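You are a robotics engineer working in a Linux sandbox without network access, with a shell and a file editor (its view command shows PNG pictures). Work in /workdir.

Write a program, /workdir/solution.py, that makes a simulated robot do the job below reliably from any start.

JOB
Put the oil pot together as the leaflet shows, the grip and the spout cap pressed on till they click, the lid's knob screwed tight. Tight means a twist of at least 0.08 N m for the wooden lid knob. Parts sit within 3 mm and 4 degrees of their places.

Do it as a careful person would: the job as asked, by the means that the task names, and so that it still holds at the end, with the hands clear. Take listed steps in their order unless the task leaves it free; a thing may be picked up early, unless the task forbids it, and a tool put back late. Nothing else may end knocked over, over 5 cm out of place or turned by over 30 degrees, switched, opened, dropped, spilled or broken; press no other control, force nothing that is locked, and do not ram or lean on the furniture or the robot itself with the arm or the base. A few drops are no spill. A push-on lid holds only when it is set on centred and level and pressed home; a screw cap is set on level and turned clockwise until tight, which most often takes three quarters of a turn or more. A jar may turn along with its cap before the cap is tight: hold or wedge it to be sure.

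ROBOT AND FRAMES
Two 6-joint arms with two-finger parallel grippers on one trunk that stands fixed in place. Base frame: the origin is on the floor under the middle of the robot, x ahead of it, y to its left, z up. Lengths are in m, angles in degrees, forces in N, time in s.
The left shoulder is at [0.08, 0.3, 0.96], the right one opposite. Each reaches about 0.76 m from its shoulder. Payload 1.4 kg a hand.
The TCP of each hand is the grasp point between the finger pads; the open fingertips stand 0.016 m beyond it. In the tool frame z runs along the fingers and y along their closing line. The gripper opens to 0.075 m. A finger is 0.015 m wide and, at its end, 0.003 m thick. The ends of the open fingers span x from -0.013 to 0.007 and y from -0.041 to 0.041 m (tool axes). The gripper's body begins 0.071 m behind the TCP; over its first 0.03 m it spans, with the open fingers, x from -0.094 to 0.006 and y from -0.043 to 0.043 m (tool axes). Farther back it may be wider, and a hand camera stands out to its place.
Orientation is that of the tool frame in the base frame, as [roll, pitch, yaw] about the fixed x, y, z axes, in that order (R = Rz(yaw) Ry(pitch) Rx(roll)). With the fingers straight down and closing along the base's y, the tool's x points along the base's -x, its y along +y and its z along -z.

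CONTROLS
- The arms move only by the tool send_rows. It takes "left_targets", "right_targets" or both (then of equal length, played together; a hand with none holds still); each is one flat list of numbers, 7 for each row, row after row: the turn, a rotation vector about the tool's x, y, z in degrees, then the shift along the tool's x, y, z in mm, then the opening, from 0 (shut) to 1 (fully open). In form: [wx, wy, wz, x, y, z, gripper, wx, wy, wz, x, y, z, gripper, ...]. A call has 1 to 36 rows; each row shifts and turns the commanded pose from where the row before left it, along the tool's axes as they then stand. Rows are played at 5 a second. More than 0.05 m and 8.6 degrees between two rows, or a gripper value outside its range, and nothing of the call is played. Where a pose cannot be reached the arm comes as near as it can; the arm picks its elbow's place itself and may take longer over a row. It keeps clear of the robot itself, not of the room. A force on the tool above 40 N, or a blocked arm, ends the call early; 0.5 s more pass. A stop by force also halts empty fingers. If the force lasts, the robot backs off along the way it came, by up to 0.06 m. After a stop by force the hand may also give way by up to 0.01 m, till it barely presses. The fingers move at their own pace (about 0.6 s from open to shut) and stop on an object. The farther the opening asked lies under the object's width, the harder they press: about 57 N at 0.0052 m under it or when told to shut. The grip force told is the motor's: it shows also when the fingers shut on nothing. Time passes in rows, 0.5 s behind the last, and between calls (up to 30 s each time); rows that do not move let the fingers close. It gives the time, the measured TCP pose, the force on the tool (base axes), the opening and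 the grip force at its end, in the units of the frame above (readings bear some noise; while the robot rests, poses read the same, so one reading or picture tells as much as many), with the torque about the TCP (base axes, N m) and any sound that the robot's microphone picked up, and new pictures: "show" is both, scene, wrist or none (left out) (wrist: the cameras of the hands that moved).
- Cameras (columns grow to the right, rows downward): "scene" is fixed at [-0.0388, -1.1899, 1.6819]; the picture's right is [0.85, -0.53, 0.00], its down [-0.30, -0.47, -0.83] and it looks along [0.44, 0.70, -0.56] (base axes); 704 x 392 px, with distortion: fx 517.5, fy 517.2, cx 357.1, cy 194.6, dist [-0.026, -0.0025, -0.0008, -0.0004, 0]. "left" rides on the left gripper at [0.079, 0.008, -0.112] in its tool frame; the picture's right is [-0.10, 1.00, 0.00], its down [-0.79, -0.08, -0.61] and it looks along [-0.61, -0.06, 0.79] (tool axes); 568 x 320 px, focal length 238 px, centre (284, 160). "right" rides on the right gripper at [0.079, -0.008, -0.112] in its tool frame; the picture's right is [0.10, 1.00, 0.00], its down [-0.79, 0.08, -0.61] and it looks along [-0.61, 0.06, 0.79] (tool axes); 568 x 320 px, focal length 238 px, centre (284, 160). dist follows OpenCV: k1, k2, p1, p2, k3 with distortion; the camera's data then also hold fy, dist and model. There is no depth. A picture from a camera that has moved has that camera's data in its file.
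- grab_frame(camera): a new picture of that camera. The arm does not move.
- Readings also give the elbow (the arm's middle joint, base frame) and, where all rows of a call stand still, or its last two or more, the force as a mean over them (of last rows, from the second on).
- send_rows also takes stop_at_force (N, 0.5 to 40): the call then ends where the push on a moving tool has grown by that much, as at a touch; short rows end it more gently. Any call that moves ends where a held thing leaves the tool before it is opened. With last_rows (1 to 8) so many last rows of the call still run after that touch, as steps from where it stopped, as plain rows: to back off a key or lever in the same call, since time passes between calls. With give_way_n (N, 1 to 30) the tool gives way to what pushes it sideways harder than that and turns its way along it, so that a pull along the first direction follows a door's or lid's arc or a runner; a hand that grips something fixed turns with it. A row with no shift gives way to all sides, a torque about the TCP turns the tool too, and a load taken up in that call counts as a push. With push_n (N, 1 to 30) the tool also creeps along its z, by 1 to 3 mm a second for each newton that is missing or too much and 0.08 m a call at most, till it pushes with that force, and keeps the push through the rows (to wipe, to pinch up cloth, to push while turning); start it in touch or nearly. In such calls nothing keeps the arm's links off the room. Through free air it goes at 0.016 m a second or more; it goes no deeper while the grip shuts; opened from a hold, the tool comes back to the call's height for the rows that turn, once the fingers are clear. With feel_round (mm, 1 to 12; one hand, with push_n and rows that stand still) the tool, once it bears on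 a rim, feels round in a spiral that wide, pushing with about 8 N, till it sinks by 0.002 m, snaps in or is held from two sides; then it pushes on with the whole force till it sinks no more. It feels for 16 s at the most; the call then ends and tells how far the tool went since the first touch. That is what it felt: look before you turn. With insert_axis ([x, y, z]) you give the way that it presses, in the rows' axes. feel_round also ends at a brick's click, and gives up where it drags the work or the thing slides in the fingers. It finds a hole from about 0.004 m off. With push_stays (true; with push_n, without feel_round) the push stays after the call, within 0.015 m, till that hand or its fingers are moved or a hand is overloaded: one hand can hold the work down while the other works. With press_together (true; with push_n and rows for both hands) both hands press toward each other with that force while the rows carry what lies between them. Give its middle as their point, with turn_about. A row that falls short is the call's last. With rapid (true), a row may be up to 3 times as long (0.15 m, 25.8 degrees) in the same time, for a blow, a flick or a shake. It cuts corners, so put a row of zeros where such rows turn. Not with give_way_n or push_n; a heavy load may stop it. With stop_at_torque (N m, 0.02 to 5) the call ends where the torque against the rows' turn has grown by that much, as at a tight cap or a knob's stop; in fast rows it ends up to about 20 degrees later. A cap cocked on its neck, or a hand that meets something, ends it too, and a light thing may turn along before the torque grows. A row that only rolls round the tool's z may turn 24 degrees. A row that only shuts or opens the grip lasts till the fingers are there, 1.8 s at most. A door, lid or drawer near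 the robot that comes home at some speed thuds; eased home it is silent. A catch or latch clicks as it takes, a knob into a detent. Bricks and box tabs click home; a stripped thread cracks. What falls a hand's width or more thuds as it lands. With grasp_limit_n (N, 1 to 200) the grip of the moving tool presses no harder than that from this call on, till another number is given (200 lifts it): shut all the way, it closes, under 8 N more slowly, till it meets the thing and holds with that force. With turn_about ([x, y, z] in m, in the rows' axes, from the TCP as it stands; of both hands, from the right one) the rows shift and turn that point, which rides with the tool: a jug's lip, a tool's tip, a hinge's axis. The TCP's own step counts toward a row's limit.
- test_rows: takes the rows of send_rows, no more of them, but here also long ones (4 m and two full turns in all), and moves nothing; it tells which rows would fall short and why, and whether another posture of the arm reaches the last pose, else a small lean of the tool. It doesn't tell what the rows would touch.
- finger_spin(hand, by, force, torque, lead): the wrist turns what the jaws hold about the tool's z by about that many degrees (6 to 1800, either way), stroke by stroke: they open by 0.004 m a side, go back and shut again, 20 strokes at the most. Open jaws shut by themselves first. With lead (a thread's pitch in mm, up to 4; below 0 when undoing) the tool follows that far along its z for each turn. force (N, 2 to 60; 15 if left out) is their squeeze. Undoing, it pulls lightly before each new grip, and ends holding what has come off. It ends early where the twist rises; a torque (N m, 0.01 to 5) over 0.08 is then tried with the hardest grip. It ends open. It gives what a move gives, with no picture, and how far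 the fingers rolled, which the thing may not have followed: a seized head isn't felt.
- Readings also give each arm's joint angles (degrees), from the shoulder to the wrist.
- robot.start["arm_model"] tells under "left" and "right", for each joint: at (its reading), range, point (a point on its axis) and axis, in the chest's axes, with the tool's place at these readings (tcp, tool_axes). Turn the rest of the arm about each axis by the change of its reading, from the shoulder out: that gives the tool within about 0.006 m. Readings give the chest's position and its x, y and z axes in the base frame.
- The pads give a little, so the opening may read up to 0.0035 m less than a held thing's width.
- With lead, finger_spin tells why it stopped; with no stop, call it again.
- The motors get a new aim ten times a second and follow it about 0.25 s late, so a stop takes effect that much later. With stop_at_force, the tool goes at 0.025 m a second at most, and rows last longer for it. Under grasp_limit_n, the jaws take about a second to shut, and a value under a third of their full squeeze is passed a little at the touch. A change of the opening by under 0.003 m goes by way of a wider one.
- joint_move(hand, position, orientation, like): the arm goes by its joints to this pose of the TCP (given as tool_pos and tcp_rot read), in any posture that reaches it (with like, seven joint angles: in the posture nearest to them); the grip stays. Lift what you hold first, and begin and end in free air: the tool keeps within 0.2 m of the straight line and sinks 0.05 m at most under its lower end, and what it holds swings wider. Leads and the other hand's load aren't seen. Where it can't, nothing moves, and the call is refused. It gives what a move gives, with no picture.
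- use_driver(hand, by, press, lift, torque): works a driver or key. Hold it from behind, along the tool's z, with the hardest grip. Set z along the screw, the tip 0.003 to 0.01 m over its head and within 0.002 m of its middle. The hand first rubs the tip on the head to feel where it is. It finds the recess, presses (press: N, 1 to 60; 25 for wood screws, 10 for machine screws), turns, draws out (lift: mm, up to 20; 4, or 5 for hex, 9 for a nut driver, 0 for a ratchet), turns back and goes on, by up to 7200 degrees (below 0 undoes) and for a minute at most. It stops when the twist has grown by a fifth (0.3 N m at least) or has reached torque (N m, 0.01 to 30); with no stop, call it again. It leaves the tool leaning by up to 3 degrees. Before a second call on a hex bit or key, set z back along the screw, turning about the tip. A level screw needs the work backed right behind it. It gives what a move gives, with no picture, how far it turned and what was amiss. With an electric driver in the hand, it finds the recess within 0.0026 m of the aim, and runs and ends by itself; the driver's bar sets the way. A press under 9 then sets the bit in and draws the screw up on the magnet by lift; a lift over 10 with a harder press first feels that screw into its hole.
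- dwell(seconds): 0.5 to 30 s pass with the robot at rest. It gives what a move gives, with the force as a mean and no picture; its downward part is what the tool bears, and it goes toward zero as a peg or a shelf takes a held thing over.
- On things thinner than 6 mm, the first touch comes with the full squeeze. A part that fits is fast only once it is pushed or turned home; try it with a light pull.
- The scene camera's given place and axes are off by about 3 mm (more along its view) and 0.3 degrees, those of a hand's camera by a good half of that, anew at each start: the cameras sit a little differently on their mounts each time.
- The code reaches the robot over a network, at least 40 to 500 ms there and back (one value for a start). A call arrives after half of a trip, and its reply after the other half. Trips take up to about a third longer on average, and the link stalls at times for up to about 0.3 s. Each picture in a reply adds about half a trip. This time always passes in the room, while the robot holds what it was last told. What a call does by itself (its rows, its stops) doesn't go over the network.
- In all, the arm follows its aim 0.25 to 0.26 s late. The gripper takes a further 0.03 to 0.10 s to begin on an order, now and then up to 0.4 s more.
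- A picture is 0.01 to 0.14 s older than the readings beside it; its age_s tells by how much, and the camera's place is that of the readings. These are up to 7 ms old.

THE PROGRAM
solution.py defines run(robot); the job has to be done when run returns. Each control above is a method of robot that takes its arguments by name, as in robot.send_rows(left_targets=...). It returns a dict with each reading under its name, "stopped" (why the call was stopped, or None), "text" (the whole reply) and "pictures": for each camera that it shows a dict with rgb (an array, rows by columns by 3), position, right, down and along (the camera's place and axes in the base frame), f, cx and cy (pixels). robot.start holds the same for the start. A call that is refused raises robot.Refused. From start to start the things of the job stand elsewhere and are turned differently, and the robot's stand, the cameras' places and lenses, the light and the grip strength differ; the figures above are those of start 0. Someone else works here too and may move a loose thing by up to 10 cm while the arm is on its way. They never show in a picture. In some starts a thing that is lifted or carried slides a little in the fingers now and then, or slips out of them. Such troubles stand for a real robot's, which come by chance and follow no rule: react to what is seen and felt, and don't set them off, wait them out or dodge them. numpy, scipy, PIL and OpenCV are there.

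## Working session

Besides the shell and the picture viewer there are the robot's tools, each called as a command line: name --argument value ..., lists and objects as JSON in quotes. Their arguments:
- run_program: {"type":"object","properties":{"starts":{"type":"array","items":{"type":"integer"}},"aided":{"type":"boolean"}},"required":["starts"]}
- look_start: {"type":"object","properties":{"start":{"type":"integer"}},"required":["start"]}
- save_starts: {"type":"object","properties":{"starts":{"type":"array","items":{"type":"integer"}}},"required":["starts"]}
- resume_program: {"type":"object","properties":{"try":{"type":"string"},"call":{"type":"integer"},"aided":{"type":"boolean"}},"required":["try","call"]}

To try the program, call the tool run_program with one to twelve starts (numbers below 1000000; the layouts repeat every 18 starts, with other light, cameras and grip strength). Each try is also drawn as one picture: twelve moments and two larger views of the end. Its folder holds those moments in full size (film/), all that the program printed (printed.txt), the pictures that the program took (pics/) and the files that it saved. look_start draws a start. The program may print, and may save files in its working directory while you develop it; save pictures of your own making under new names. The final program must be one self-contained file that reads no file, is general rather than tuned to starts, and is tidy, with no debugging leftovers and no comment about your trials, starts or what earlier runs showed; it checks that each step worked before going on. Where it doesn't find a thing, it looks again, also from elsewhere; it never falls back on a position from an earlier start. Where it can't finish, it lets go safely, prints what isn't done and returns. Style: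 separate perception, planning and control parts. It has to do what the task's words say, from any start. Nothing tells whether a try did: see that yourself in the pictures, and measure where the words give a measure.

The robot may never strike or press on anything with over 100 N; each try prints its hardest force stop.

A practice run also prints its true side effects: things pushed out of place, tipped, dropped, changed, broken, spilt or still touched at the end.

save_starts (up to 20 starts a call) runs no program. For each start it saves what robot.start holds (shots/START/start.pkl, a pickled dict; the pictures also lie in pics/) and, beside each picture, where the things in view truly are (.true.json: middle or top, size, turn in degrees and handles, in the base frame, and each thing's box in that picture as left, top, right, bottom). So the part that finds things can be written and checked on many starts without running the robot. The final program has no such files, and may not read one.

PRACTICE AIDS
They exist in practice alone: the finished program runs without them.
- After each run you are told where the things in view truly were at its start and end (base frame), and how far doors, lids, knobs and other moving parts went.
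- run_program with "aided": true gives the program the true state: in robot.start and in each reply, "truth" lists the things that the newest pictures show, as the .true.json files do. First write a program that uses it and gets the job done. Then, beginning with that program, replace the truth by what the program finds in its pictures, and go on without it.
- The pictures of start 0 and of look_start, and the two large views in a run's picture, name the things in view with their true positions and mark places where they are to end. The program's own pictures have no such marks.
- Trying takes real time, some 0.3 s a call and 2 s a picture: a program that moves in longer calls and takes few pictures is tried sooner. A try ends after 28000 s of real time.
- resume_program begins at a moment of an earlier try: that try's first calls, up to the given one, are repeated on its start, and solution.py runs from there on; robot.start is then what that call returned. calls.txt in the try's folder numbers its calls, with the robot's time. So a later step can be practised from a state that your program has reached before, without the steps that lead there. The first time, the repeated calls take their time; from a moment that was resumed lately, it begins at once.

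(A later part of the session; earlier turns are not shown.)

```bash
cd /workdir && ls && wc -l src/* && cat mk.sh && cat src/a_geometry.py src/b_shapes.py
```

```text
__pycache__
dev
mk.sh
mont.py
pics
runs
shots
solution.py
src
src_old1
src_old2
start0
   292 src/a_geometry.py
    94 src/b_shapes.py
   259 src/c_vision.py
   176 src/d_filter.py
   361 src/e_scene.py
   325 src/f_planning.py
   179 src/g_arm.py
   131 src/h_lookout.py
   292 src/i_job.py
  2109 total
#!/bin/sh
cd /workdir; cat src/[a-z]_*.py > solution.py; for f in "$@"; do cat dev/$f.py >> solution.py; done; python -m py_compile solution.py
"""Assemble the strainer oil pot in the leaflet's order.

Geometry:   rigid transforms, the arms' kinematics and the shapes of the parts.
Perception: fits the shapes to picture edges; one filter holds the parts' poses and the arms' errors.
Planning:   chooses hands, grasps and paths that are in reach and clear of things.
Control:    moves the hands, and carries out and checks the steps of the job.
"""
import contextlib
import copy
import functools
import itertools
import re
from collections import namedtuple

import cv2
import numpy as np
from scipy.ndimage import gaussian_filter1d, maximum_filter1d
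from scipy.spatial import ConvexHull, cKDTree
from scipy.spatial.transform import Rotation

# ======================================================================================
# Geometry
# ======================================================================================

MM = 0.001
DEG = np.pi / 180
UP = np.array([0.0, 0.0, 1.0])
HANDS = ("left", "right")
FULL_OPENING = 0.075
BOARD_TOP = 0.788
COUNTER_TOP = 0.780

# What the job allows and asks.
ALLOWED_SHIFT = 3 * MM
ALLOWED_TURN = 4 * DEG
TIGHT_TWIST = 0.08


def skew(v):
    return np.array([[0.0, -v[2], v[1]], [v[2], 0.0, -v[0]], [-v[1], v[0], 0.0]])


def rotation(vector):
    return cv2.Rodrigues(np.asarray(vector, float))[0]


def rotation_vector(matrix):
    return Rotation.from_matrix(matrix).as_rotvec()


def frame(position=(0.0, 0.0, 0.0), axes=np.eye(3)):
    pose = np.eye(4)
    pose[:3, :3], pose[:3, 3] = axes, position
    return pose


def upright(position, yaw=0.0):
    return frame(position, rotation(UP * yaw))


def inverse(pose):
    return frame(-pose[:3, :3].T @ pose[:3, 3], pose[:3, :3].T)


def apply(pose, points):
    return np.asarray(points) @ pose[:3, :3].T + pose[:3, 3]


def step_to_pose(step):
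    return frame(step[:3], rotation(step[3:]))


def pose_to_step(pose):
    return np.r_[pose[:3, 3], rotation_vector(pose[:3, :3])]


def adjoint(pose):
    """Carries a small shift and turn from the pose's own axes to those of its parent."""
    axes = pose[:3, :3]
    return np.block([[axes, skew(pose[:3, 3]) @ axes], [np.zeros((3, 3)), axes]])


def shifted(pose, shift):
    return frame(pose[:3, 3] + shift, pose[:3, :3])


def raised(pose, height):
    return shifted(pose, UP * height)


def turned(pose, centre, angle):
    """The pose turned about the upright axis through the centre."""
    return upright(centre, angle) @ shifted(pose, -centre)


def yaw_of(pose):
    return np.arctan2(pose[1, 0] - pose[0, 1], pose[0, 0] + pose[1, 1])


def tilt_of(pose):
    return np.arccos(np.clip(pose[2, 2], -1, 1))


def wrapped(angle):
    return (angle + np.pi) % (2 * np.pi) - np.pi


def length(vectors):
    return np.linalg.norm(vectors, axis=-1)


def other_hand(hand):
    return HANDS[1 - HANDS.index(hand)]


class Chain:
    """Forward and inverse kinematics of one arm, from the model that the robot gives."""

    JOINTS = [0, 1, 3, 4, 5, 6]

    def __init__(self, start, hand):
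        model = start["arm_model"][hand]
        chest = frame(start["chest position"], np.transpose(start["chest axes"]))
        self.home = np.radians(model["at"])[self.JOINTS]
        self.limits = np.radians(model["range"])[self.JOINTS]
        self.limits[2, 0] = 24 * DEG  # the elbow stays short of straight
        self.points = apply(chest, model["point"])[self.JOINTS]
        axes = np.array(model["axis"])[self.JOINTS] @ chest[:3, :3].T
        self.axes = axes / length(axes)[:, None]
        self.tool = step_to_pose(pose_to_step(chest @ frame(model["tcp"], np.transpose(model["tool_axes"]))))
        self.base = self.points[0]
        wrist = self.points[5] + self.axes[5] * (self.axes[5] @ (self.points[4] - self.points[5]))
        self.wrist = apply(inverse(self.tool), wrist)
        self.links = length(np.diff([*self.points[1:4], wrist], axis=0))
        self.signs = np.sign(self.angles(self.forward(self.home + 0.05)[0]) - self.angles(self.tool))
        self.zero = self.home - self.signs * self.angles(self.tool)

    def forward(self, joints):
        """The tool's pose, and each joint's twist and place in the base frame."""
        turn, shift = np.eye(3), np.zeros(3)
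        points, axes = np.empty((6, 3)), np.empty((6, 3))
        for i in range(6):
            points[i], axes[i] = turn @ self.points[i] + shift, turn @ self.axes[i]
            turn = turn @ rotation(self.axes[i] * (joints[i] - self.home[i]))
            shift = points[i] - turn @ self.points[i]
        return frame(shift, turn) @ self.tool, np.vstack([np.cross(points, axes).T, axes.T]), points

    def bearing(self, point):
        return np.arctan2(point[1] - self.base[1], point[0] - self.base[0])

    def solve(self, pose):
        """Joint angles that give this pose; out of reach, those of the arm stretched toward it."""
        return self.zero + self.signs * self.angles(pose)

    def angles(self, pose):
        upper, fore, last = self.links
        wrist, shoulder = apply(pose, self.wrist) - self.base, self.points[1] - self.base
        bearing = np.arctan2(wrist[1], wrist[0])
        out, side, up = rotation(-UP * bearing) @ pose[:3, :3]
        pitch = np.arctan2(-up[2], out[2])
        hinge = -np.sin(pitch) * out - np.cos(pitch) * up
        ahead = length(wrist[:2]) - length(shoulder[:2]) - last * np.cos(pitch)
        above = wrist[2] - shoulder[2] + last * np.sin(pitch)
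        bend = np.arccos(np.clip((ahead ** 2 + above ** 2 - upper ** 2 - fore ** 2) / (2 * upper * fore), -1, 1))
        stoop = np.arctan2(ahead, above) - np.arctan2(fore * np.sin(bend), upper + fore * np.cos(bend))
        return np.array([bearing, stoop, bend, pitch - stoop - bend, np.arcsin(np.clip(side[2], -1, 1)),
                         np.arctan2(hinge[1], hinge[0])])

    def room(self, joints):
        """How far the joints are from their nearest limit."""
        return min((joints - self.limits[:, 0]).min(), (self.limits[:, 1] - joints).min())


BOARD, RED, WOOD, CREAM, STEEL, BLACK, HOLE, ROOM = range(8)


class Shape:
    """A part as turned profiles about upright axes, level plates and a thin red ring, given in mm.

    The part's origin is the middle of its foot. A profile is (x of its axis, corners); it runs
    outward along the bottom and back along the top, each corner being (radius, height, material
    of the face that ends there). A plate is (x from, x to, y from, y to, height).
    A ring is (radius, height, width).
    """

    def __init__(self, profiles, plates=(), ring=None):
        faces = [(x, a[0], a[1], b[0] - a[0], b[1] - a[1] or 0.05, b[2])
                 for x, corners in profiles for a, b in zip(corners, corners[1:])]
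        self.x, self.r, self.z, self.dr, self.dz = np.array(faces)[:, :5].T * MM
        self.material = np.array(faces)[:, 5].astype(int)
        self.plates = np.reshape(plates, (-1, 5)) * MM
        self.ring = None if ring is None else np.array(ring) * MM
        self.radius = self.r.max()
        self.height = (self.z + self.dz).max()
        self.extent = max((np.abs(self.x) + self.r).max(), np.abs(self.plates[:, :4]).max(initial=0) + MM)
        self.design = profiles, plates, ring
        self.body = Shape([item for item in profiles if item[0] == 0], ring=ring) if plates else self

    def carrying(self, riders):
        """The shape together with the round bodies of others, each given with the place (m) of its foot."""
        profiles, plates, ring = self.design
        more = [(round(foot[0] / MM, 1), [(r, z + foot[2] / MM, material) for r, z, material in rider.design[0][0][1]])
                for rider, foot in riders]
        return Shape(profiles + more, plates, ring)

    def distance(self, points):
        """How far the points are from the shape's skin."""
        out, up = np.hypot(points[:, :1] - self.x, points[:, 1:2]) - self.r, points[:, 2:] - self.z
        along = np.clip((out * self.dr + up * self.dz) / (self.dr ** 2 + self.dz ** 2), 0, 1)
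        nearest = np.hypot(out - along * self.dr, up - along * self.dz).min(1)
        for x0, x1, y0, y1, z in self.plates:
            nearest = np.minimum(nearest, length(points - np.clip(points, [x0, y0, z], [x1, y1, z])))
        return nearest

    def skin(self, count=24):
        """Points on the shape's rims and corners."""
        angle = np.linspace(0, 2 * np.pi, count, endpoint=False)[:, None]
        rims = np.stack([self.x + self.r * np.cos(angle), self.r * np.sin(angle), self.z + 0 * angle], -1)
        corners = [(x, y, plate[4]) for plate in self.plates for x in plate[:2] for y in plate[2:4]]
        return np.vstack([rims.reshape(-1, 3), np.reshape(corners, (-1, 3))])

    def cast(self, origin, rays):
        """How far along each ray it first meets the shape, and the material there."""
        depth, material = np.full(len(rays), np.inf), np.full(len(rays), BOARD)
        to_middle = UP * self.height / 2 - origin
        close = length(np.cross(rays, to_middle)) < length(rays) * np.hypot(self.extent, self.height / 2)
        if not close.any():
            return depth, material
        dx, dy, dz = rays[close].T[:, :, None]
        ox, oy, oz = origin[0] - self.x, origin[1], origin[2] - self.z
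        slope = self.dr / self.dz
        radius = self.r + slope * oz
        a = dx * dx + dy * dy - (slope * dz) ** 2
        b = ox * dx + oy * dy - radius * slope * dz
        with np.errstate(invalid="ignore", divide="ignore"):
            root = np.sqrt(b * b - a * (ox * ox + oy * oy - radius * radius))
            t = np.stack([(-b - root) / a, (-b + root) / a])
            along = (oz + t * dz) / self.dz
            t = np.where((t > 0) & (along >= 0) & (along <= 1), t, np.inf).min(0)
            flat = (self.plates[:, 4] - origin[2]) / dz
        px, py = origin[0] + flat * dx, origin[1] + flat * dy
        x0, x1, y0, y1 = self.plates[:, :4].T
        t = np.hstack([t, np.where((flat > 0) & (px > x0) & (px < x1) & (py > y0) & (py < y1), flat, np.inf)])
        depth[close] = t.min(1)
        material[close] = np.r_[self.material, [STEEL] * len(self.plates)][t.argmin(1)]
        return depth, np.where(np.isfinite(depth), material, BOARD)

    def outline(self, eye, spacing):
        """Points and tangents of all that may show as an edge from the eye, and which lie on the ring."""
        normal = np.stack([self.dz, -self.dr]) / np.hypot(self.dr, self.dz)
        pieces = []

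        def circle(x, r, z):
            angle = np.linspace(0, 2 * np.pi, max(8, int(2 * np.pi * r / spacing)), endpoint=False)
            out = np.c_[np.cos(angle), np.sin(angle), 0 * angle]
            return r * out + [x, 0, z], out

        def line(a, b):
            count = int(round(length(b - a) / spacing))
            share = (np.arange(count)[:, None] + 0.5) / max(count, 1)
            pieces.append((a + share * (b - a), np.tile((b - a) / length(b - a), (count, 1))))

        for i, (x, r, z) in enumerate(zip(self.x, self.r, self.z)):
            if r > 0 and (self.ring is None or length(self.ring[:2] - [r, z]) > self.ring[2]):
                points, out = circle(x, r, z)
                outward, upward = ((eye - points) * out).sum(1), eye[2] - z
                before, after = (normal[0, k] * outward + normal[1, k] * upward > 0 for k in (i - 1, i))
                marked = self.material[i] != self.material[i - 1] or normal[:, i] @ normal[:, i - 1] < 0.85
                keep = (before != after) | (before & marked)
                pieces.append((points[keep], np.cross(UP, out[keep])))
            if abs(normal[0, i]) > 0.05:
                cosine = (r - normal[1, i] * (eye[2] - z) / normal[0, i]) / np.hypot(eye[0] - x, eye[1])
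                for side in (-1, 1) if abs(cosine) < 1 else ():
                    angle = np.arctan2(eye[1], eye[0] - x) + side * np.arccos(cosine)
                    out = np.array([np.cos(angle), np.sin(angle), 0])
                    line(r * out + [x, 0, z], (r + self.dr[i]) * out + [x, 0, z + self.dz[i]])
        for x0, x1, y0, y1, z in self.plates:
            corners = np.array([[x0, y0, z], [x1, y0, z], [x1, y1, z], [x0, y1, z]])
            for k in range(4):
                line(corners[k - 1], corners[k])
        plain = sum(len(piece[0]) for piece in pieces)
        if self.ring is not None:
            points, out = circle(0, *self.ring[:2])
            pieces.append((points, np.cross(UP, out)))
        points, tangents = (np.vstack(column) for column in zip(*pieces))
        return points, tangents, np.arange(len(points)) >= plain


def profile(material, *corners, x=0):
    return x, [(corner + (material,))[:3] for corner in corners]


def bore(radius, depth):
    return (0, depth), (radius, depth, HOLE), (radius, 0, HOLE)


SHAPES = {
    "pot": Shape([profile(CREAM, (0, 0), (55, 0), (57.9, 3), (57.9, 99), (56, 99), (56, 3), (0, 3)),
                  profile(STEEL, (0, 0), (4.6, 0), (4.6, 17), (12, 17), (12, 21.6), (4.8, 21.6), (4.8, 60.4),
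                          (0, 60.4), x=97),
                  profile(CREAM, (0, 60), (7.6, 60), (7.6, 78.3), (11, 78.3), (11, 82.3), (7, 82.3), (7, 91.5),
                          (5.6, 93.3), (4.4, 93.3), (0, 93.3, BLACK), x=-84.2)],
                 plates=[(57, 88, -8, 8, 19.3)], ring=(57, 98.9, 3)),
    "cup": Shape([profile(RED, (0, 0), (30.4, 0), (30.4, 32), (51.4, 32), (52.6, 33.7), (52.6, 57.6), (59.6, 57.6),
                          (59.6, 58.6), (51.4, 58.6), (51.4, 78), (50.6, 78), (50.6, 32.6), (30, 32.4), (30, 1),
                          (0, 1))]),
    "cartridge": Shape([profile(CREAM, (0, 0), (25, 0), (27.9, 2), (27.9, 9), (27.9, 34.3, BLACK), (27.9, 40.5),
                                (0, 40.5))]),
    "strainer": Shape([profile(STEEL, (0, 0), (29.5, 0), (48.4, 23), (55.5, 23), (55.5, 23.7), (47.6, 23.7),
                               (30.9, 2.2), (0, 2.2))], plates=[(-11.2, 11.2, -82, -54, 23.7)]),
    "grip": Shape([profile(WOOD, *bore(5, 40), (13.9, 0), (13.9, 60.8), (9.1, 66), (0, 66))]),
    "knob": Shape([profile(WOOD, *bore(3, 10), (10.6, 0), (10.6, 12), (16.9, 13), (16.9, 22), (13, 26), (0, 26))]),
    "cap": Shape([profile(RED, *bore(7.5, 12), (10.9, 0), (10.9, 15.7), (9.1, 18), (0, 18))]),
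    "lid": Shape([profile(CREAM, (0, 0), (43, 0), (43, 8.1), (55.4, 8.1), (11.7, 16.3), (11.7, 25.6, STEEL),
                          (2.8, 25.6, STEEL), (2.8, 35, STEEL), (0, 35, STEEL))], ring=(55.4, 8.1, 2)),
}

# Where each part goes, in the leaflet's order: on which part, the place of its foot there, how far it slides in,
# and how proud it may seem to stand once it is set on.
Seat = namedtuple("Seat", "carrier foot depth proud")
SEATS = {name: Seat(carrier, np.array([x, 0, z]) * MM, depth * MM, proud * MM) for name, carrier, x, z, depth, proud in (
    ("grip", "pot", 97, 21.6, 39, 3), ("cap", "pot", -84.2, 82.3, 11, 3), ("cup", "pot", 0, 44, 56, 4),
    ("cartridge", "cup", 0, 4, 74, 6), ("strainer", "cup", 0, 55.6, 23, 3), ("lid", "strainer", 0, 18.8, 6, 3),
    ("knob", "lid", 0, 25.6, 9.4, 6))}
CLICKING = ("grip", "cap")
LOOSE = ("cup", "strainer", "lid")


def foot_on_pot(name):
    return np.zeros(3) if name == "pot" else SEATS[name].foot + foot_on_pot(SEATS[name].carrier)


# Cuts through a finger from its tip back, in tool axes (mm): z, the far edge's x and the thickness.
FINGER_CUTS = np.array([(16, -6, 2.5), (-10, -30, 6), (-30, -53, 13.5), (-50, -92, 21), (-70, -94, 21)]) * MM
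FINGER_EDGE = 6.5 * MM
TIP_CORNERS = np.array([(x, 0, FINGER_CUTS[0, 0]) for x in (FINGER_CUTS[0, 1], FINGER_EDGE)])
PAD = np.array([-1, 0, 11]) * MM
PALM = np.array(list(itertools.product((-94, 4), (-44, 44), (-62, -100)))) * MM
MOTOR = np.array(list(itertools.product((-74, -14), (-30, 30), (-100, -200)))) * MM
CAMERA = np.array([79, 0, -112]) * MM


def hand_pieces(opening):
    """The hand as convex pieces of eight corners, the fingertips first."""
    fingers = [np.array([((cut[1], FINGER_EDGE)[near], side * (opening / 2 + outer * cut[2]), cut[0])
                         for near in (0, 1) for outer in (0, 1) for cut in FINGER_CUTS[i:i + 2]])
               for i in range(len(FINGER_CUTS) - 1) for side in (-1, 1)]
    return fingers + [PALM, MOTOR]


def cube(half):
    return np.array(list(itertools.product((-half, half), repeat=3)))


class Hull:
    """A dark body made of convex pieces, each given by its corners."""

    def __init__(self, pieces):
        planes = [np.unique(ConvexHull(piece).equations.round(6), axis=0) for piece in pieces]
        self.first = np.cumsum([0] + [len(some) for some in planes[:-1]])
        self.planes = np.vstack(planes) - [0, 0, 0, 1.5 * MM]

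    def cast(self, origin, rays):
        """How far along each ray it first meets the body, and the material there."""
        closing = rays @ self.planes[:, :3].T + 1e-12
        t = -(self.planes[:, :3] @ origin + self.planes[:, 3]) / closing
        enter = np.maximum.reduceat(np.where(closing < 0, t, -np.inf), self.first, axis=1)
        leave = np.minimum.reduceat(np.where(closing > 0, t, np.inf), self.first, axis=1)
        depth = np.where((enter > 0) & (enter < leave), enter, np.inf).min(1)
        return depth, np.where(np.isfinite(depth), BLACK, BOARD)


class Backdrop:
    """What shows behind all else: the board, given by its lowest and highest x and y, and the room."""

    DEPTH = 100.0

    def __init__(self, board):
        self.low, self.high = board[0] + 6 * MM, board[1] - 6 * MM

    def cast(self, origin, rays):
        spots = origin[:2] + rays[:, :2] * (BOARD_TOP - origin[2]) / np.minimum(rays[:, 2:], -1e-9)
        on_board = ((spots > self.low) & (spots < self.high)).all(1)
        return np.full(len(rays), self.DEPTH), np.where(on_board, BOARD, ROOM)
```

```bash
cd /workdir && cat src/d_filter.py src/e_scene.py
```

```text
# ======================================================================================
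# Perception: where the hands, the cameras and the parts truly are
# ======================================================================================

Reading = namedtuple("Reading", "pose joints opening force slack")


def read_hand(reply, hand):
    axes = Rotation.from_euler("xyz", reply[hand + "_tcp_rot"], degrees=True).as_matrix()
    return Reading(frame(reply[hand + "_tool_pos"], axes), np.radians(reply[hand + "_joint angles"])[Chain.JOINTS],
                   reply[hand + "_gripper_width"], np.array(reply.get(hand + "_mean force", reply[hand + "_force"])),
                   np.zeros(6))


def spread(level, height, tilt, yaw):
    """Standard deviations of a pose, from mm and degrees."""
    return np.array([level * MM, level * MM, height * MM, tilt * DEG, tilt * DEG, yaw * DEG])


class Estimate:
    """A Kalman filter over the arms' joint errors, the cameras' mounts and the poses of the parts.

    A part's pose is kept relative to its carrier: the room (None), a hand or another part.
    """

    PLAY = np.array([0.06, 0.05, 0.07, 0.09, 0.09, 0.09]) * DEG
    BACKLASH = np.array([0.07, 0.0, 0.0, 0.0, 0.025, 0.025]) * DEG

    def __init__(self, chains):
        self.chains = chains
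        blocks = {"scene": spread(3, 6, 0.35, 0.35)}
        for hand in HANDS:
            blocks[hand, "foot"] = spread(4.5, 3, 0.35, 0.2)
            blocks[hand, "offset"] = np.array([0.4, 0.5, 0.7, 2.5, 2.0, 3.0]) * DEG
            blocks[hand, "sag"] = np.full(3, 0.8 * DEG)
            blocks[hand, "play"] = self.PLAY
            blocks[hand] = spread(2, 2.5, 0.25, 0.25)
        blocks.update({name: spread(1, 1, 1, 1) for name in SHAPES})
        ends = np.cumsum([len(block) for block in blocks.values()])
        self.at = {key: slice(end - len(block), end) for (key, block), end in zip(blocks.items(), ends)}
        self.mean = np.zeros(ends[-1])
        root = np.diag(np.concatenate(list(blocks.values())))
        for hand in HANDS:
            foot, wrist = self.at[hand, "foot"].start, self.at[hand, "offset"].start + 3
            root[foot, wrist] = 0.22 * root[wrist, wrist]  # the readings err more in angle than in place
            self.mean[foot + 4] = -0.9 * DEG
            self.mean[self.at[hand, "sag"]] = np.array([1.5, 0.4, 1.3]) * DEG
        self.covariance = root @ root.T
        self.readings, self.local, self.carrier = {}, {}, {}

    def note(self, reply):
        """Takes up new readings; the play of the joints is forgotten as they move."""
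        readings = {hand: read_hand(reply, hand) for hand in HANDS}
        for hand, before in self.readings.items():
            moved = readings[hand].joints - before.joints
            readings[hand].slack[:] = np.clip(before.slack - moved, -self.BACKLASH, self.BACKLASH)
            kept = np.exp(-0.02 - np.abs(moved).max() / (8 * DEG))
            self.fade((hand, "play"), kept, self.PLAY * np.sqrt(1 - kept ** 2))
        self.readings = readings

    def fade(self, key, kept, deviation):
        at = self.at[key]
        self.mean[at] *= kept
        self.covariance[at] *= np.reshape(kept, (-1, 1))
        self.covariance[:, at] *= kept
        self.covariance[at, at] += np.diag(deviation ** 2) if deviation.ndim == 1 else deviation @ deviation.T

    def place(self, name, carrier, local, deviation):
        """Starts the part's pose afresh."""
        self.carrier[name], self.local[name] = carrier, local
        self.fade(name, 0.0, deviation)

    def loosen(self, name, deviation):
        self.fade(name, 1.0, deviation)

    def relax(self, name, local, kept, deviation):
        """Keeps only these shares of how the part's pose differs from the given one."""
        self.local[name] = local @ step_to_pose(pose_to_step(inverse(local) @ self.local[name]) * kept)
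        self.fade(name, kept, deviation)

    def turn(self, name, angle):
        """Turns the part about its own axis."""
        spin = upright((0, 0, 0), angle)
        self.local[name] = self.local[name] @ spin
        change = np.eye(len(self.mean))
        change[self.at[name], self.at[name]] = adjoint(inverse(spin))
        self.covariance = change @ self.covariance @ change.T

    def forget(self, name):
        self.local.pop(name, None)
        self.carrier.pop(name, None)

    def correction(self, hand, joints, slack=0.0):
        """What turns the hand's read pose into the true one, and its twists by the filter's state."""
        chain = self.chains[hand]
        offset, play, sag = (self.at[hand, key] for key in ("offset", "play", "sag"))
        read, by_joint, _ = chain.forward(joints)
        levers = (skew(read[:3, 3]) @ by_joint[3:] - by_joint[:3])[2, 1:4]
        errors = self.mean[offset] + self.mean[play] + slack
        errors[1:4] += self.mean[sag] * levers
        true, by_joint, _ = chain.forward(joints + errors)
        foot, twists = self.adjusted((hand, "foot"), frame(chain.base), np.zeros((6, len(self.mean))))
        twists[:, offset] = twists[:, play] = by_joint
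        twists[:, sag] = by_joint[:, 1:4] * levers
        return foot @ frame(-chain.base) @ true @ inverse(read), twists

    def joints_for(self, hand, pose):
        """About the joint angles that are read when the hand truly has this pose."""
        chain = self.chains[hand]
        foot = frame(chain.base) @ step_to_pose(self.mean[self.at[hand, "foot"]]) @ frame(-chain.base)
        joints = chain.solve(inverse(foot) @ pose) - self.mean[self.at[hand, "offset"]]
        reach = length((pose[:3, 3] - chain.base)[:2])
        joints[1:3] += self.mean[self.at[hand, "sag"]][:2] * [-reach, -0.7 * reach]
        return joints

    def aim_for(self, hand, pose):
        """The pose that is read when the hand truly has this one."""
        return inverse(self.correction(hand, self.joints_for(hand, pose))[0]) @ pose

    def locate(self, name, readings=None):
        """Pose of a hand or part (None: the room) in the base frame, and its twists by the state."""
        if name is None:
            return np.eye(4), np.zeros((6, len(self.mean)))
        if name in HANDS:
            reading = (readings or self.readings)[name]
            change, twists = self.correction(name, reading.joints, reading.slack)
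            return change @ reading.pose, twists
        pose, twists = self.locate(self.carrier[name], readings)
        return self.adjusted(name, pose @ self.local[name], twists)

    def locate_camera(self, view):
        if view.camera not in HANDS:
            return self.adjusted(view.camera, view.told_pose, self.locate(None)[1])
        pose, twists = self.locate(view.camera, view.readings)
        return self.adjusted(view.camera, pose @ inverse(view.readings[view.camera].pose) @ view.told_pose, twists)

    def adjusted(self, key, pose, twists):
        pose = pose @ step_to_pose(self.mean[self.at[key]])
        twists[:, self.at[key]] = adjoint(pose)
        return pose, twists

    @staticmethod
    def relative(viewer, thing):
        return inverse(viewer[0]) @ thing[0], adjoint(inverse(thing[0])) @ (thing[1] - viewer[1])

    def in_view(self, view, name):
        return self.relative(self.locate_camera(view), self.locate(name, view.readings))

    def pose(self, name):
        return self.locate(name)[0]

    def fuse(self, view, name, fit, gate):
        """Takes up a fit, unless it is more surprising (chi square) than the gate. Tells whether it did."""
        floor = np.diag(spread(1, 1, 0, 0) * length(fit.pose[:3, 3]) * 0.8 + spread(0, 0, 0.15, 0.1)) ** 2
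        damping = np.linalg.inv(np.eye(6) + fit.information @ floor)
        information, gradient = damping @ fit.information, damping @ fit.gradient
        before = self.mean
        for _ in range(3):
            pose, twists = self.in_view(view, name)
            residual = gradient - information @ (pose_to_step(inverse(fit.pose) @ pose) + twists @ (before - self.mean))
            shared = self.covariance @ twists.T
            gain = np.linalg.inv(np.eye(6) + information @ twists @ shared)
            pull = gain @ residual
            self.mean = before + shared @ pull
        self.surprise = pull @ twists @ shared @ pull
        if self.surprise > gate:
            self.mean = before
            return False
        self.covariance = self.covariance - shared @ gain @ information @ shared.T
        self.covariance = (self.covariance + self.covariance.T) / 2
        for part in self.local:
            self.local[part] = self.local[part] @ step_to_pose(self.mean[self.at[part]])
            self.mean[self.at[part]] = 0
        return True


# Tilts (degrees) at which parts rest other than upright: tipped over the board's edge, or lying.
TILTS = {"lid": (9,), "cartridge": (13, 90), "grip": (90,), "cap": (90, 180), "knob": (64, 90, 180), "cup": (60,)}


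def resting(name, tilt, heading):
    """The part's pose, over the point under its middle, when it rests leaning toward the heading."""
    axes = rotation(UP * heading) @ rotation([0, tilt, 0])
    middle = axes[:2, 2] * SHAPES[name].height / 2
    return frame(-np.r_[middle, (SHAPES[name].skin() @ axes[2]).min()], axes)


def resting_ways(name, steepest=180):
    tilts = [tilt for tilt in (0, *TILTS.get(name, ())) if tilt <= steepest]
    return [resting(name, tilt * DEG, heading * DEG) for tilt in tilts
            for heading in range(0, 360, 360 if tilt % 180 == 0 else 60 if tilt < 20 else 15 if name == "grip" else 30)]


class Scene(Estimate):
    """Finds the board and the parts in pictures, and keeps track of them."""

    GATE = 70
    TILE = 0.07

    def __init__(self, chains):
        super().__init__(chains)
        self.board = None
        self.views = []
        self.unsure = {}  # parts whose turn or lie is open, each with the first picture that may settle it
        self.doubts = {}  # how many pictures in a row did not show each part
        self.dropped = {}  # where parts left the fingers
        self.mishaps = {hand: [] for hand in HANDS}  # the postures in which something went wrong

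    def shape(self, name):
        """The part's shape, without its handle or tab for as long as their direction is unknown."""
        return SHAPES[name].body if name in self.unsure else SHAPES[name]

    def middle(self, name):
        return apply(self.pose(name), UP * SHAPES[name].height / 2)

    def root(self, name):
        """The hand that carries the part, or the part at the bottom of its stack."""
        return name if self.carrier.get(name) is None else self.root(self.carrier[name])

    def held_by(self, hand):
        return next((name for name, carrier in self.carrier.items() if carrier == hand), None)

    def whole(self, name):
        """The part's shape with all that has been put on it."""
        return SHAPES[name].carrying([(SHAPES[part], foot_on_pot(part)) for part in self.local
                                      if part != name and self.root(part) == name])

    def add_view(self, camera, picture):
        self.views.append(View(camera, picture, self.readings))
        return self.views[-1]

    def setting(self, view):
        """The arms and the backdrop, each with its pose in the camera."""
        pieces = []
        for hand, reading in view.readings.items():
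            tool, joints = self.locate(hand, view.readings)[0], self.chains[hand].forward(reading.joints)[2]
            pieces += [apply(tool, piece) for piece in hand_pieces(reading.opening) + [CAMERA + cube(0.022)]]
            pieces += [np.vstack([a + cube(0.03), b + cube(0.03)]) for a, b in zip(joints[:4], joints[1:])]
        room = inverse(self.locate_camera(view)[0])
        return [(Hull(pieces), room), (Backdrop(self.board), room)]

    def around(self, view, name, setting):
        """All that may hide the part or show behind it."""
        return setting + [(self.shape(part), self.in_view(view, part)[0]) for part in self.local if part != name]

    def apart(self, view, name, setting):
        """The same without the part's own stack."""
        return setting + [(self.shape(part), self.in_view(view, part)[0]) for part in self.local
                          if self.root(part) != name]

    def find_board(self):
        """Takes the board's lowest and highest x and y from the green in all pictures."""
        cell, first = 0.005, np.array([0.15, -0.9])
        green = np.zeros((130, 360), np.uint8)
        for view in self.views:
            camera = inverse(self.locate_camera(view)[0])
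            cells = np.moveaxis(np.indices(green.shape), 0, -1) * cell + first
            pixels = view.project(apply(camera, np.dstack([cells, np.full(green.shape, BOARD_TOP)])))
            colours = view.colours(pixels)
            green |= view.shows(pixels) & (hue(colours) < -0.2) & (colours[..., 1] > 1.05 * colours[..., 2])
        green = cv2.morphologyEx(green, cv2.MORPH_OPEN, np.ones((7, 7), np.uint8))
        _, labels, sizes, _ = cv2.connectedComponentsWithStats(green)
        cells = np.argwhere((labels > 0) & (sizes[labels, cv2.CC_STAT_AREA] > 300))
        if len(cells):
            self.board = np.array([cells.min(0), cells.max(0)]) * cell + first

    def over_board(self, point, margin=0.0):
        return bool(np.all((point[:2] > self.board[0] + margin) & (point[:2] < self.board[1] - margin)))

    def floor(self, point):
        """The point of the worktop under this one; along the board's edge, halfway down to the counter."""
        on_board = (self.over_board(point, 0.015) + self.over_board(point, -0.005)) / 2
        return np.r_[point[:2], COUNTER_TOP + on_board * (BOARD_TOP - COUNTER_TOP)]

    def worktop(self, name):
        """The lowest and highest x and y at which the part may rest."""
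        return self.board + [[-0.035, -0.12], [0.05 - SHAPES[name].radius, 0.14]]

    def set_down(self, name, pose, level=20.0):
        """Starts the pose of a part that rests on the worktop afresh."""
        if tilt_of(pose) > 30 * DEG:
            deviation = spread(level, 3, 2, 12)
        elif tilt_of(pose) < DEG and self.over_board(pose[:3, 3], 0.03 if name == "lid" else 0.015):
            deviation = spread(level, 0.2, 0.1, 3)
        else:
            deviation = spread(level, 4, 6, 3)
        self.place(name, None, pose, adjoint(frame(axes=pose[:3, :3].T)) * deviation)

    def slacken(self, name, scale=1.0):
        """Allows for the held part having slid between the pads."""
        in_tool = np.r_[np.array([1.5, 0.3, 1.5]) * MM, np.array([0.4, 2.5, 0.4]) * DEG]
        self.loosen(name, adjoint(inverse(self.local[name])) * in_tool * scale)

    def stir(self):
        """Allows for the loose parts on the pot having shifted within their play."""
        for name in LOOSE:
            if self.root(name) == "pot":
                self.relax(name, frame(SEATS[name].foot), [0.7, 0.7, 0, 0, 0, 1], spread(0.9, 0.25, 0.15, name == "strainer"))
        if self.root("knob") == "pot":
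            self.loosen("knob", spread(0.1, 0.4, 0.5, 0))

    def pick_up(self, name, hand, hold):
        self.place(name, hand, hold, spread(0.4, 0.4, 0.3, 0.3))
        self.slacken(name)
        self.dropped.pop(name, None)

    def leave_on_pot(self, name):
        """Takes a part that is let go to have settled in its seat."""
        yaw = yaw_of(inverse(self.pose(SEATS[name].carrier)) @ self.pose(name))
        self.stir()
        self.place(name, SEATS[name].carrier, upright(SEATS[name].foot, yaw), spread(1.5, 1.5, 1.5, name == "strainer"))
        self.loosen("pot", spread(2, 0, 0, 1.5))

    def leave_on_board(self, name):
        """Takes a part that is let go to have settled on the board."""
        pose = self.pose(name)
        if tilt_of(pose) < 30 * DEG:
            self.set_down(name, upright(np.r_[pose[:2, 3], BOARD_TOP], yaw_of(pose)), 4)
        else:
            self.set_down(name, pose, 8)
            self.unsure[name], self.dropped[name] = len(self.views), pose

    def lose(self, name):
        self.dropped[name] = self.pose(name)
        self.forget(name)

    def disbelieve(self, name):
        """Has a part that could not be made out sought afresh."""
        self.doubts[name] = 2
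        if name not in self.carrier.values():
            self.forget(name)
            self.unsure.pop(name, None)

    def fit(self, view, name, setting, farthest):
        """Fits the part to the picture near where it is believed to be."""
        pose, twists = self.in_view(view, name)
        middle = apply(pose, UP * SHAPES[name].height / 2)
        if middle[2] < 0.04 or (view.camera in HANDS and length(middle) > 0.55):
            return None
        covariance = twists @ self.covariance @ twists.T
        doubt = np.sqrt(np.trace(covariance[:3, :3]) + np.trace(covariance[3:5, 3:5]) * SHAPES[name].extent ** 2)
        reach = int(np.clip(3 + 3 * doubt * view.focal[0] / middle[2], 4, farthest))
        return fit_shape(view, self.shape(name), pose, 4 * covariance + np.diag(spread(1, 1, 0.5, 0.5) ** 2),
                         self.around(view, name, setting), reach, sure=self.carrier[name] in HANDS)

    def confirm(self, view, name, setting, farthest=36):
        """True if the picture shows the part where it should be, False if it plainly does not, else None."""
        fit = self.fit(view, name, setting, farthest)
        if fit is None:
            return None
        coloured, in_sight = colour_share(view, self.shape(name), fit.pose, self.around(view, name, setting))
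        matches = fit.share > 0.5 and fit.count >= 12 and (coloured > 0.6 or in_sight < 0.15)
        if matches and self.fuse(view, name, fit, self.GATE):
            return True
        plain = fit.sought >= 18 and in_sight > 0.35
        return False if plain and (matches or fit.share < 0.4 or coloured < 0.4) else None

    def sightings(self, view, name, setting, region, ways):
        """The likeliest resting poses of the part within the region (lowest and highest x and y), best first."""
        shape, camera, others = self.whole(name).body, setting[0][1], self.apart(view, name, setting)
        lattice = view.lattice(4)
        depth = cast_all(others, view.rays(lattice.reshape(-1, 2)))[0].reshape(lattice.shape[:2])

        def is_free(pixels):
            cell = np.clip(pixels, 0, view.size - 1).astype(int) // 4
            return view.shows(pixels) & (depth[cell[..., 1], cell[..., 0]] >= Backdrop.DEPTH)

        found = []
        for x, y in itertools.product(*(np.arange(low + self.TILE / 2, high + self.TILE / 2, self.TILE)
                                        for low, high in region.T)):
            spot = np.array([x, y, BOARD_TOP])
            seen = apply(camera, spot)
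            if seen[2] < 0.08 or np.abs(view.project(seen) / view.size - 0.5).max() > 0.75:
                continue
            if view.camera in HANDS and length(seen) > 0.6:
                continue
            count = int(self.TILE / max(1.7 * seen[2] / view.focal[0], 1.5 * MM)) + 1
            steps = ((np.arange(count) + 0.5) / count - 0.5) * self.TILE
            shifts = np.array(list(itertools.product(steps, steps, [0.0])))
            shifts = shifts[((spot + shifts)[:, :2] < region[1] + self.TILE / count).all(1)]
            for way in ways:
                scores = score_shifts(view, shape, camera @ shifted(way, spot), shifts @ camera[:3, :3].T, is_free)
                if scores.max() > 0.3:
                    found.append((scores.max(), shifted(way, spot + shifts[scores.argmax()])))
        checked = []
        for _, pose in sorted(found, key=lambda item: -item[0])[:6]:
            loose = adjoint(frame(axes=pose[:3, :3].T)) * spread(10, 3, 3, 8)
            fit = fit_shape(view, shape, camera @ pose, loose @ loose.T, others, 4)
            if fit is not None and fit.count >= 12:
                coloured, in_sight = colour_share(view, shape, fit.pose, others)
                if in_sight > 0.5 and not (name == "strainer" and self.is_lid(view, fit.pose, others)):
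                    checked.append((fit.share * coloured - 0.05 * (tilt_of(pose) > DEG), pose))
        return sorted(checked, key=lambda item: -item[0])

    @staticmethod
    def is_lid(view, pose, others):
        """Whether a disc that was taken for the strainer has the lid's red rim."""
        fit = fit_shape(view, SHAPES["lid"], pose @ frame(UP * 15 * MM), np.diag(spread(5, 5, 5, 1) ** 2), others, 4)
        return fit is not None and fit.share > 0.45

    def search(self, view, name, region, steepest=15):
        """Looks for the part on the worktop, tilted by up to so many degrees. Tells whether it was found."""
        if view.camera not in HANDS and name in ("lid", "strainer"):
            return False  # from afar they look alike
        setting = self.setting(view)
        sightings = self.sightings(view, name, setting, region, resting_ways(name, steepest))
        if not sightings or sightings[0][0] < (0.55 if view.camera in HANDS else 0.68):
            return False
        self.set_down(name, sightings[0][1])
        self.unsure[name], self.doubts[name] = self.views.index(view), 0
        for part in SHAPES:
            if self.root(part) == name and self.is_tracked(part):
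                self.confirm(view, part, setting, 5)
        return True

    def search_missing(self, view, steepest):
        for name in SHAPES:
            if name not in self.local and (steepest < 30 or max(TILTS.get(name, [0])) > 30):
                self.search(view, name, self.worktop(name), steepest)

    def search_seat(self, view, name):
        """Looks whether a part that was dropped over the pot has fallen into its seat."""
        if name not in self.dropped or length(self.dropped[name][:2, 3] - apply(self.pose("pot"), foot_on_pot(name))[:2]) > 0.06:
            return False
        setting = self.setting(view)
        for share in (0, 0.2, 0.4):
            self.place(name, SEATS[name].carrier, frame(SEATS[name].foot + UP * share * SEATS[name].depth), spread(6, 6, 8, 8))
            if self.confirm(view, name, setting):
                return True
        self.forget(name)
        return False

    def recent_views(self, name, count):
        """The pictures since the part was found that show it largest."""
        sizes, farthest = [], 0.27 if name in ("cap", "knob") else np.inf  # from afar these look alike however they lie
        for view in self.views[self.unsure[name]:]:
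            middle = apply(self.in_view(view, name)[0], UP * SHAPES[name].height / 2)
            if middle[2] > 0.05 and length(middle) < farthest and view.shows(view.project(middle)):
                sizes.append((view.focal[0] / length(middle), view))
        return [view for _, view in sorted(sizes, key=lambda item: -item[0])[:count]]

    def find_turn(self, name):
        """Finds which way the pot's handle or the strainer's tab points. Tells whether that is plain."""
        turns = (np.arange(-30, 30, 0.75) if self.carrier[name] else np.arange(0, 360, 3)) * DEG
        scores = np.zeros(len(turns))
        shape = self.whole(name)
        for view in self.recent_views(name, 7):
            pose, others = self.in_view(view, name)[0], self.apart(view, name, self.setting(view))
            for i, turn in enumerate(turns):
                edges = visible_edges(view, shape, pose @ upright((0, 0, 0), turn), others, shape.radius + 4 * MM)
                edges = select(edges, view.shows(edges.pixels))
                if len(edges.points):
                    offsets, strength = edge_candidates(view, shape, edges, 2)
                    strength = (strength * (1 - 0.1 * offsets ** 2)).max(1)
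                    scores[i] += np.where(is_telling(edges), strength - 0.2, 0.6 * (strength - 0.25)).sum()
        best = scores.argmax()
        rival = scores[np.abs(wrapped(turns - turns[best])) > 12 * DEG].max()
        self.turn(name, turns[best])
        return is_plain(scores[best], max(rival, 2), 1.6, 7)

    def find_lie(self, name):
        """Finds how a round part stands or lies. Tells whether that is plain."""
        views = [(view, self.setting(view)) for view in self.recent_views(name, 3)]
        if not views:
            return False
        spot, trials = self.floor(self.middle(name)), []
        for way in resting_ways(name):
            trial = copy.copy(self)
            trial.mean, trial.covariance, trial.local = self.mean.copy(), self.covariance.copy(), dict(self.local)
            trial.set_down(name, shifted(way, spot), 6)
            for view, setting in views:
                trial.confirm(view, name, setting, 12)
            fits = [fit for fit in (trial.fit(view, name, setting, 2) for view, setting in views) if fit]
            met, sought = sum(fit.count for fit in fits), sum(fit.sought for fit in fits)
            trials.append((2 * met - sought, met / (sought + 5), trial))
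            if trials[0][1] > 0.85 and name not in self.dropped:
                break
        score, share, best = max(trials, key=lambda item: item[0])
        self.mean, self.covariance, self.local = best.mean, best.covariance, best.local
        rivals = [item[0] for item in trials if tilt_of(inverse(best.pose(name)) @ item[2].pose(name)) > 25 * DEG]
        return share > 0.55 and is_plain(score, max(rivals, default=0), 1.06, 8)

    def make_sure(self, name):
        """Tries to settle the turn or the lie of a part that was found. Tells whether it is settled."""
        if name in self.unsure and (self.find_turn if len(SHAPES[name].plates) else self.find_lie)(name):
            del self.unsure[name]
        return name not in self.unsure

    def is_tracked(self, name):
        """Whether the part's place is known, and enough of it shows there to be fitted."""
        if name not in self.local or (name == "strainer" and name in self.carrier.values()):
            return False
        return not (self.carrier[name] in self.unsure and SEATS[name].foot[0])

    def study(self, view):
        """Checks each known part against the picture, and seeks nearby those that have left their places.

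        Gives the verdict on each part.
        """
        setting = self.setting(view)
        verdicts = {name: self.confirm(view, name, setting) for name in SHAPES if self.is_tracked(name)}
        for name in list(verdicts):
            if self.carrier[name] in HANDS and verdicts[name] is False and view.camera in HANDS:
                self.slacken(name, 4)
                verdicts[name] = self.confirm(view, name, setting)
            elif self.stack_verdict(name, verdicts) is False and tilt_of(self.pose(name)) < 30 * DEG:
                nearby = self.pose(name)[:2, 3] + np.array([[-0.14], [0.14]])
                verdicts[name] = self.search(view, name, np.clip(nearby, *self.worktop(name)))
        for name in verdicts:
            verdict = self.stack_verdict(name, verdicts)
            if verdict is not None and (verdict or view.camera in HANDS):
                self.doubts[name] = 0 if verdict else self.doubts.get(name, 0) + 1
        return verdicts

    def stack_verdict(self, name, verdicts):
        """The verdict on a part together with all that has been put on it."""
        stack = [verdict for part, verdict in verdicts.items() if self.root(part) == name]
        return True if True in stack else False if False in stack else None

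    def is_missing(self, name):
        """Whether the part was never found or was lost, or pictures have repeatedly failed to show it."""
        return name not in self.local or (self.carrier[name] is None and self.doubts.get(name, 0) > 1)

    def misfit(self, name):
        """The shift and turn (pot's axes) by which the part is off its place."""
        return pose_to_step(inverse(self.pose("pot") @ frame(foot_on_pot(name))) @ self.pose(name))

    def offset(self, name):
        """How far the strainer is turned, or another part shifted, from its place, as a share of what the job allows."""
        misfit = self.misfit(name)
        return abs(misfit[5]) / ALLOWED_TURN if name == "strainer" else length(misfit[:2]) / ALLOWED_SHIFT


def is_plain(score, rival, ratio, lead):
    return score > max(ratio * rival, rival + lead)
```

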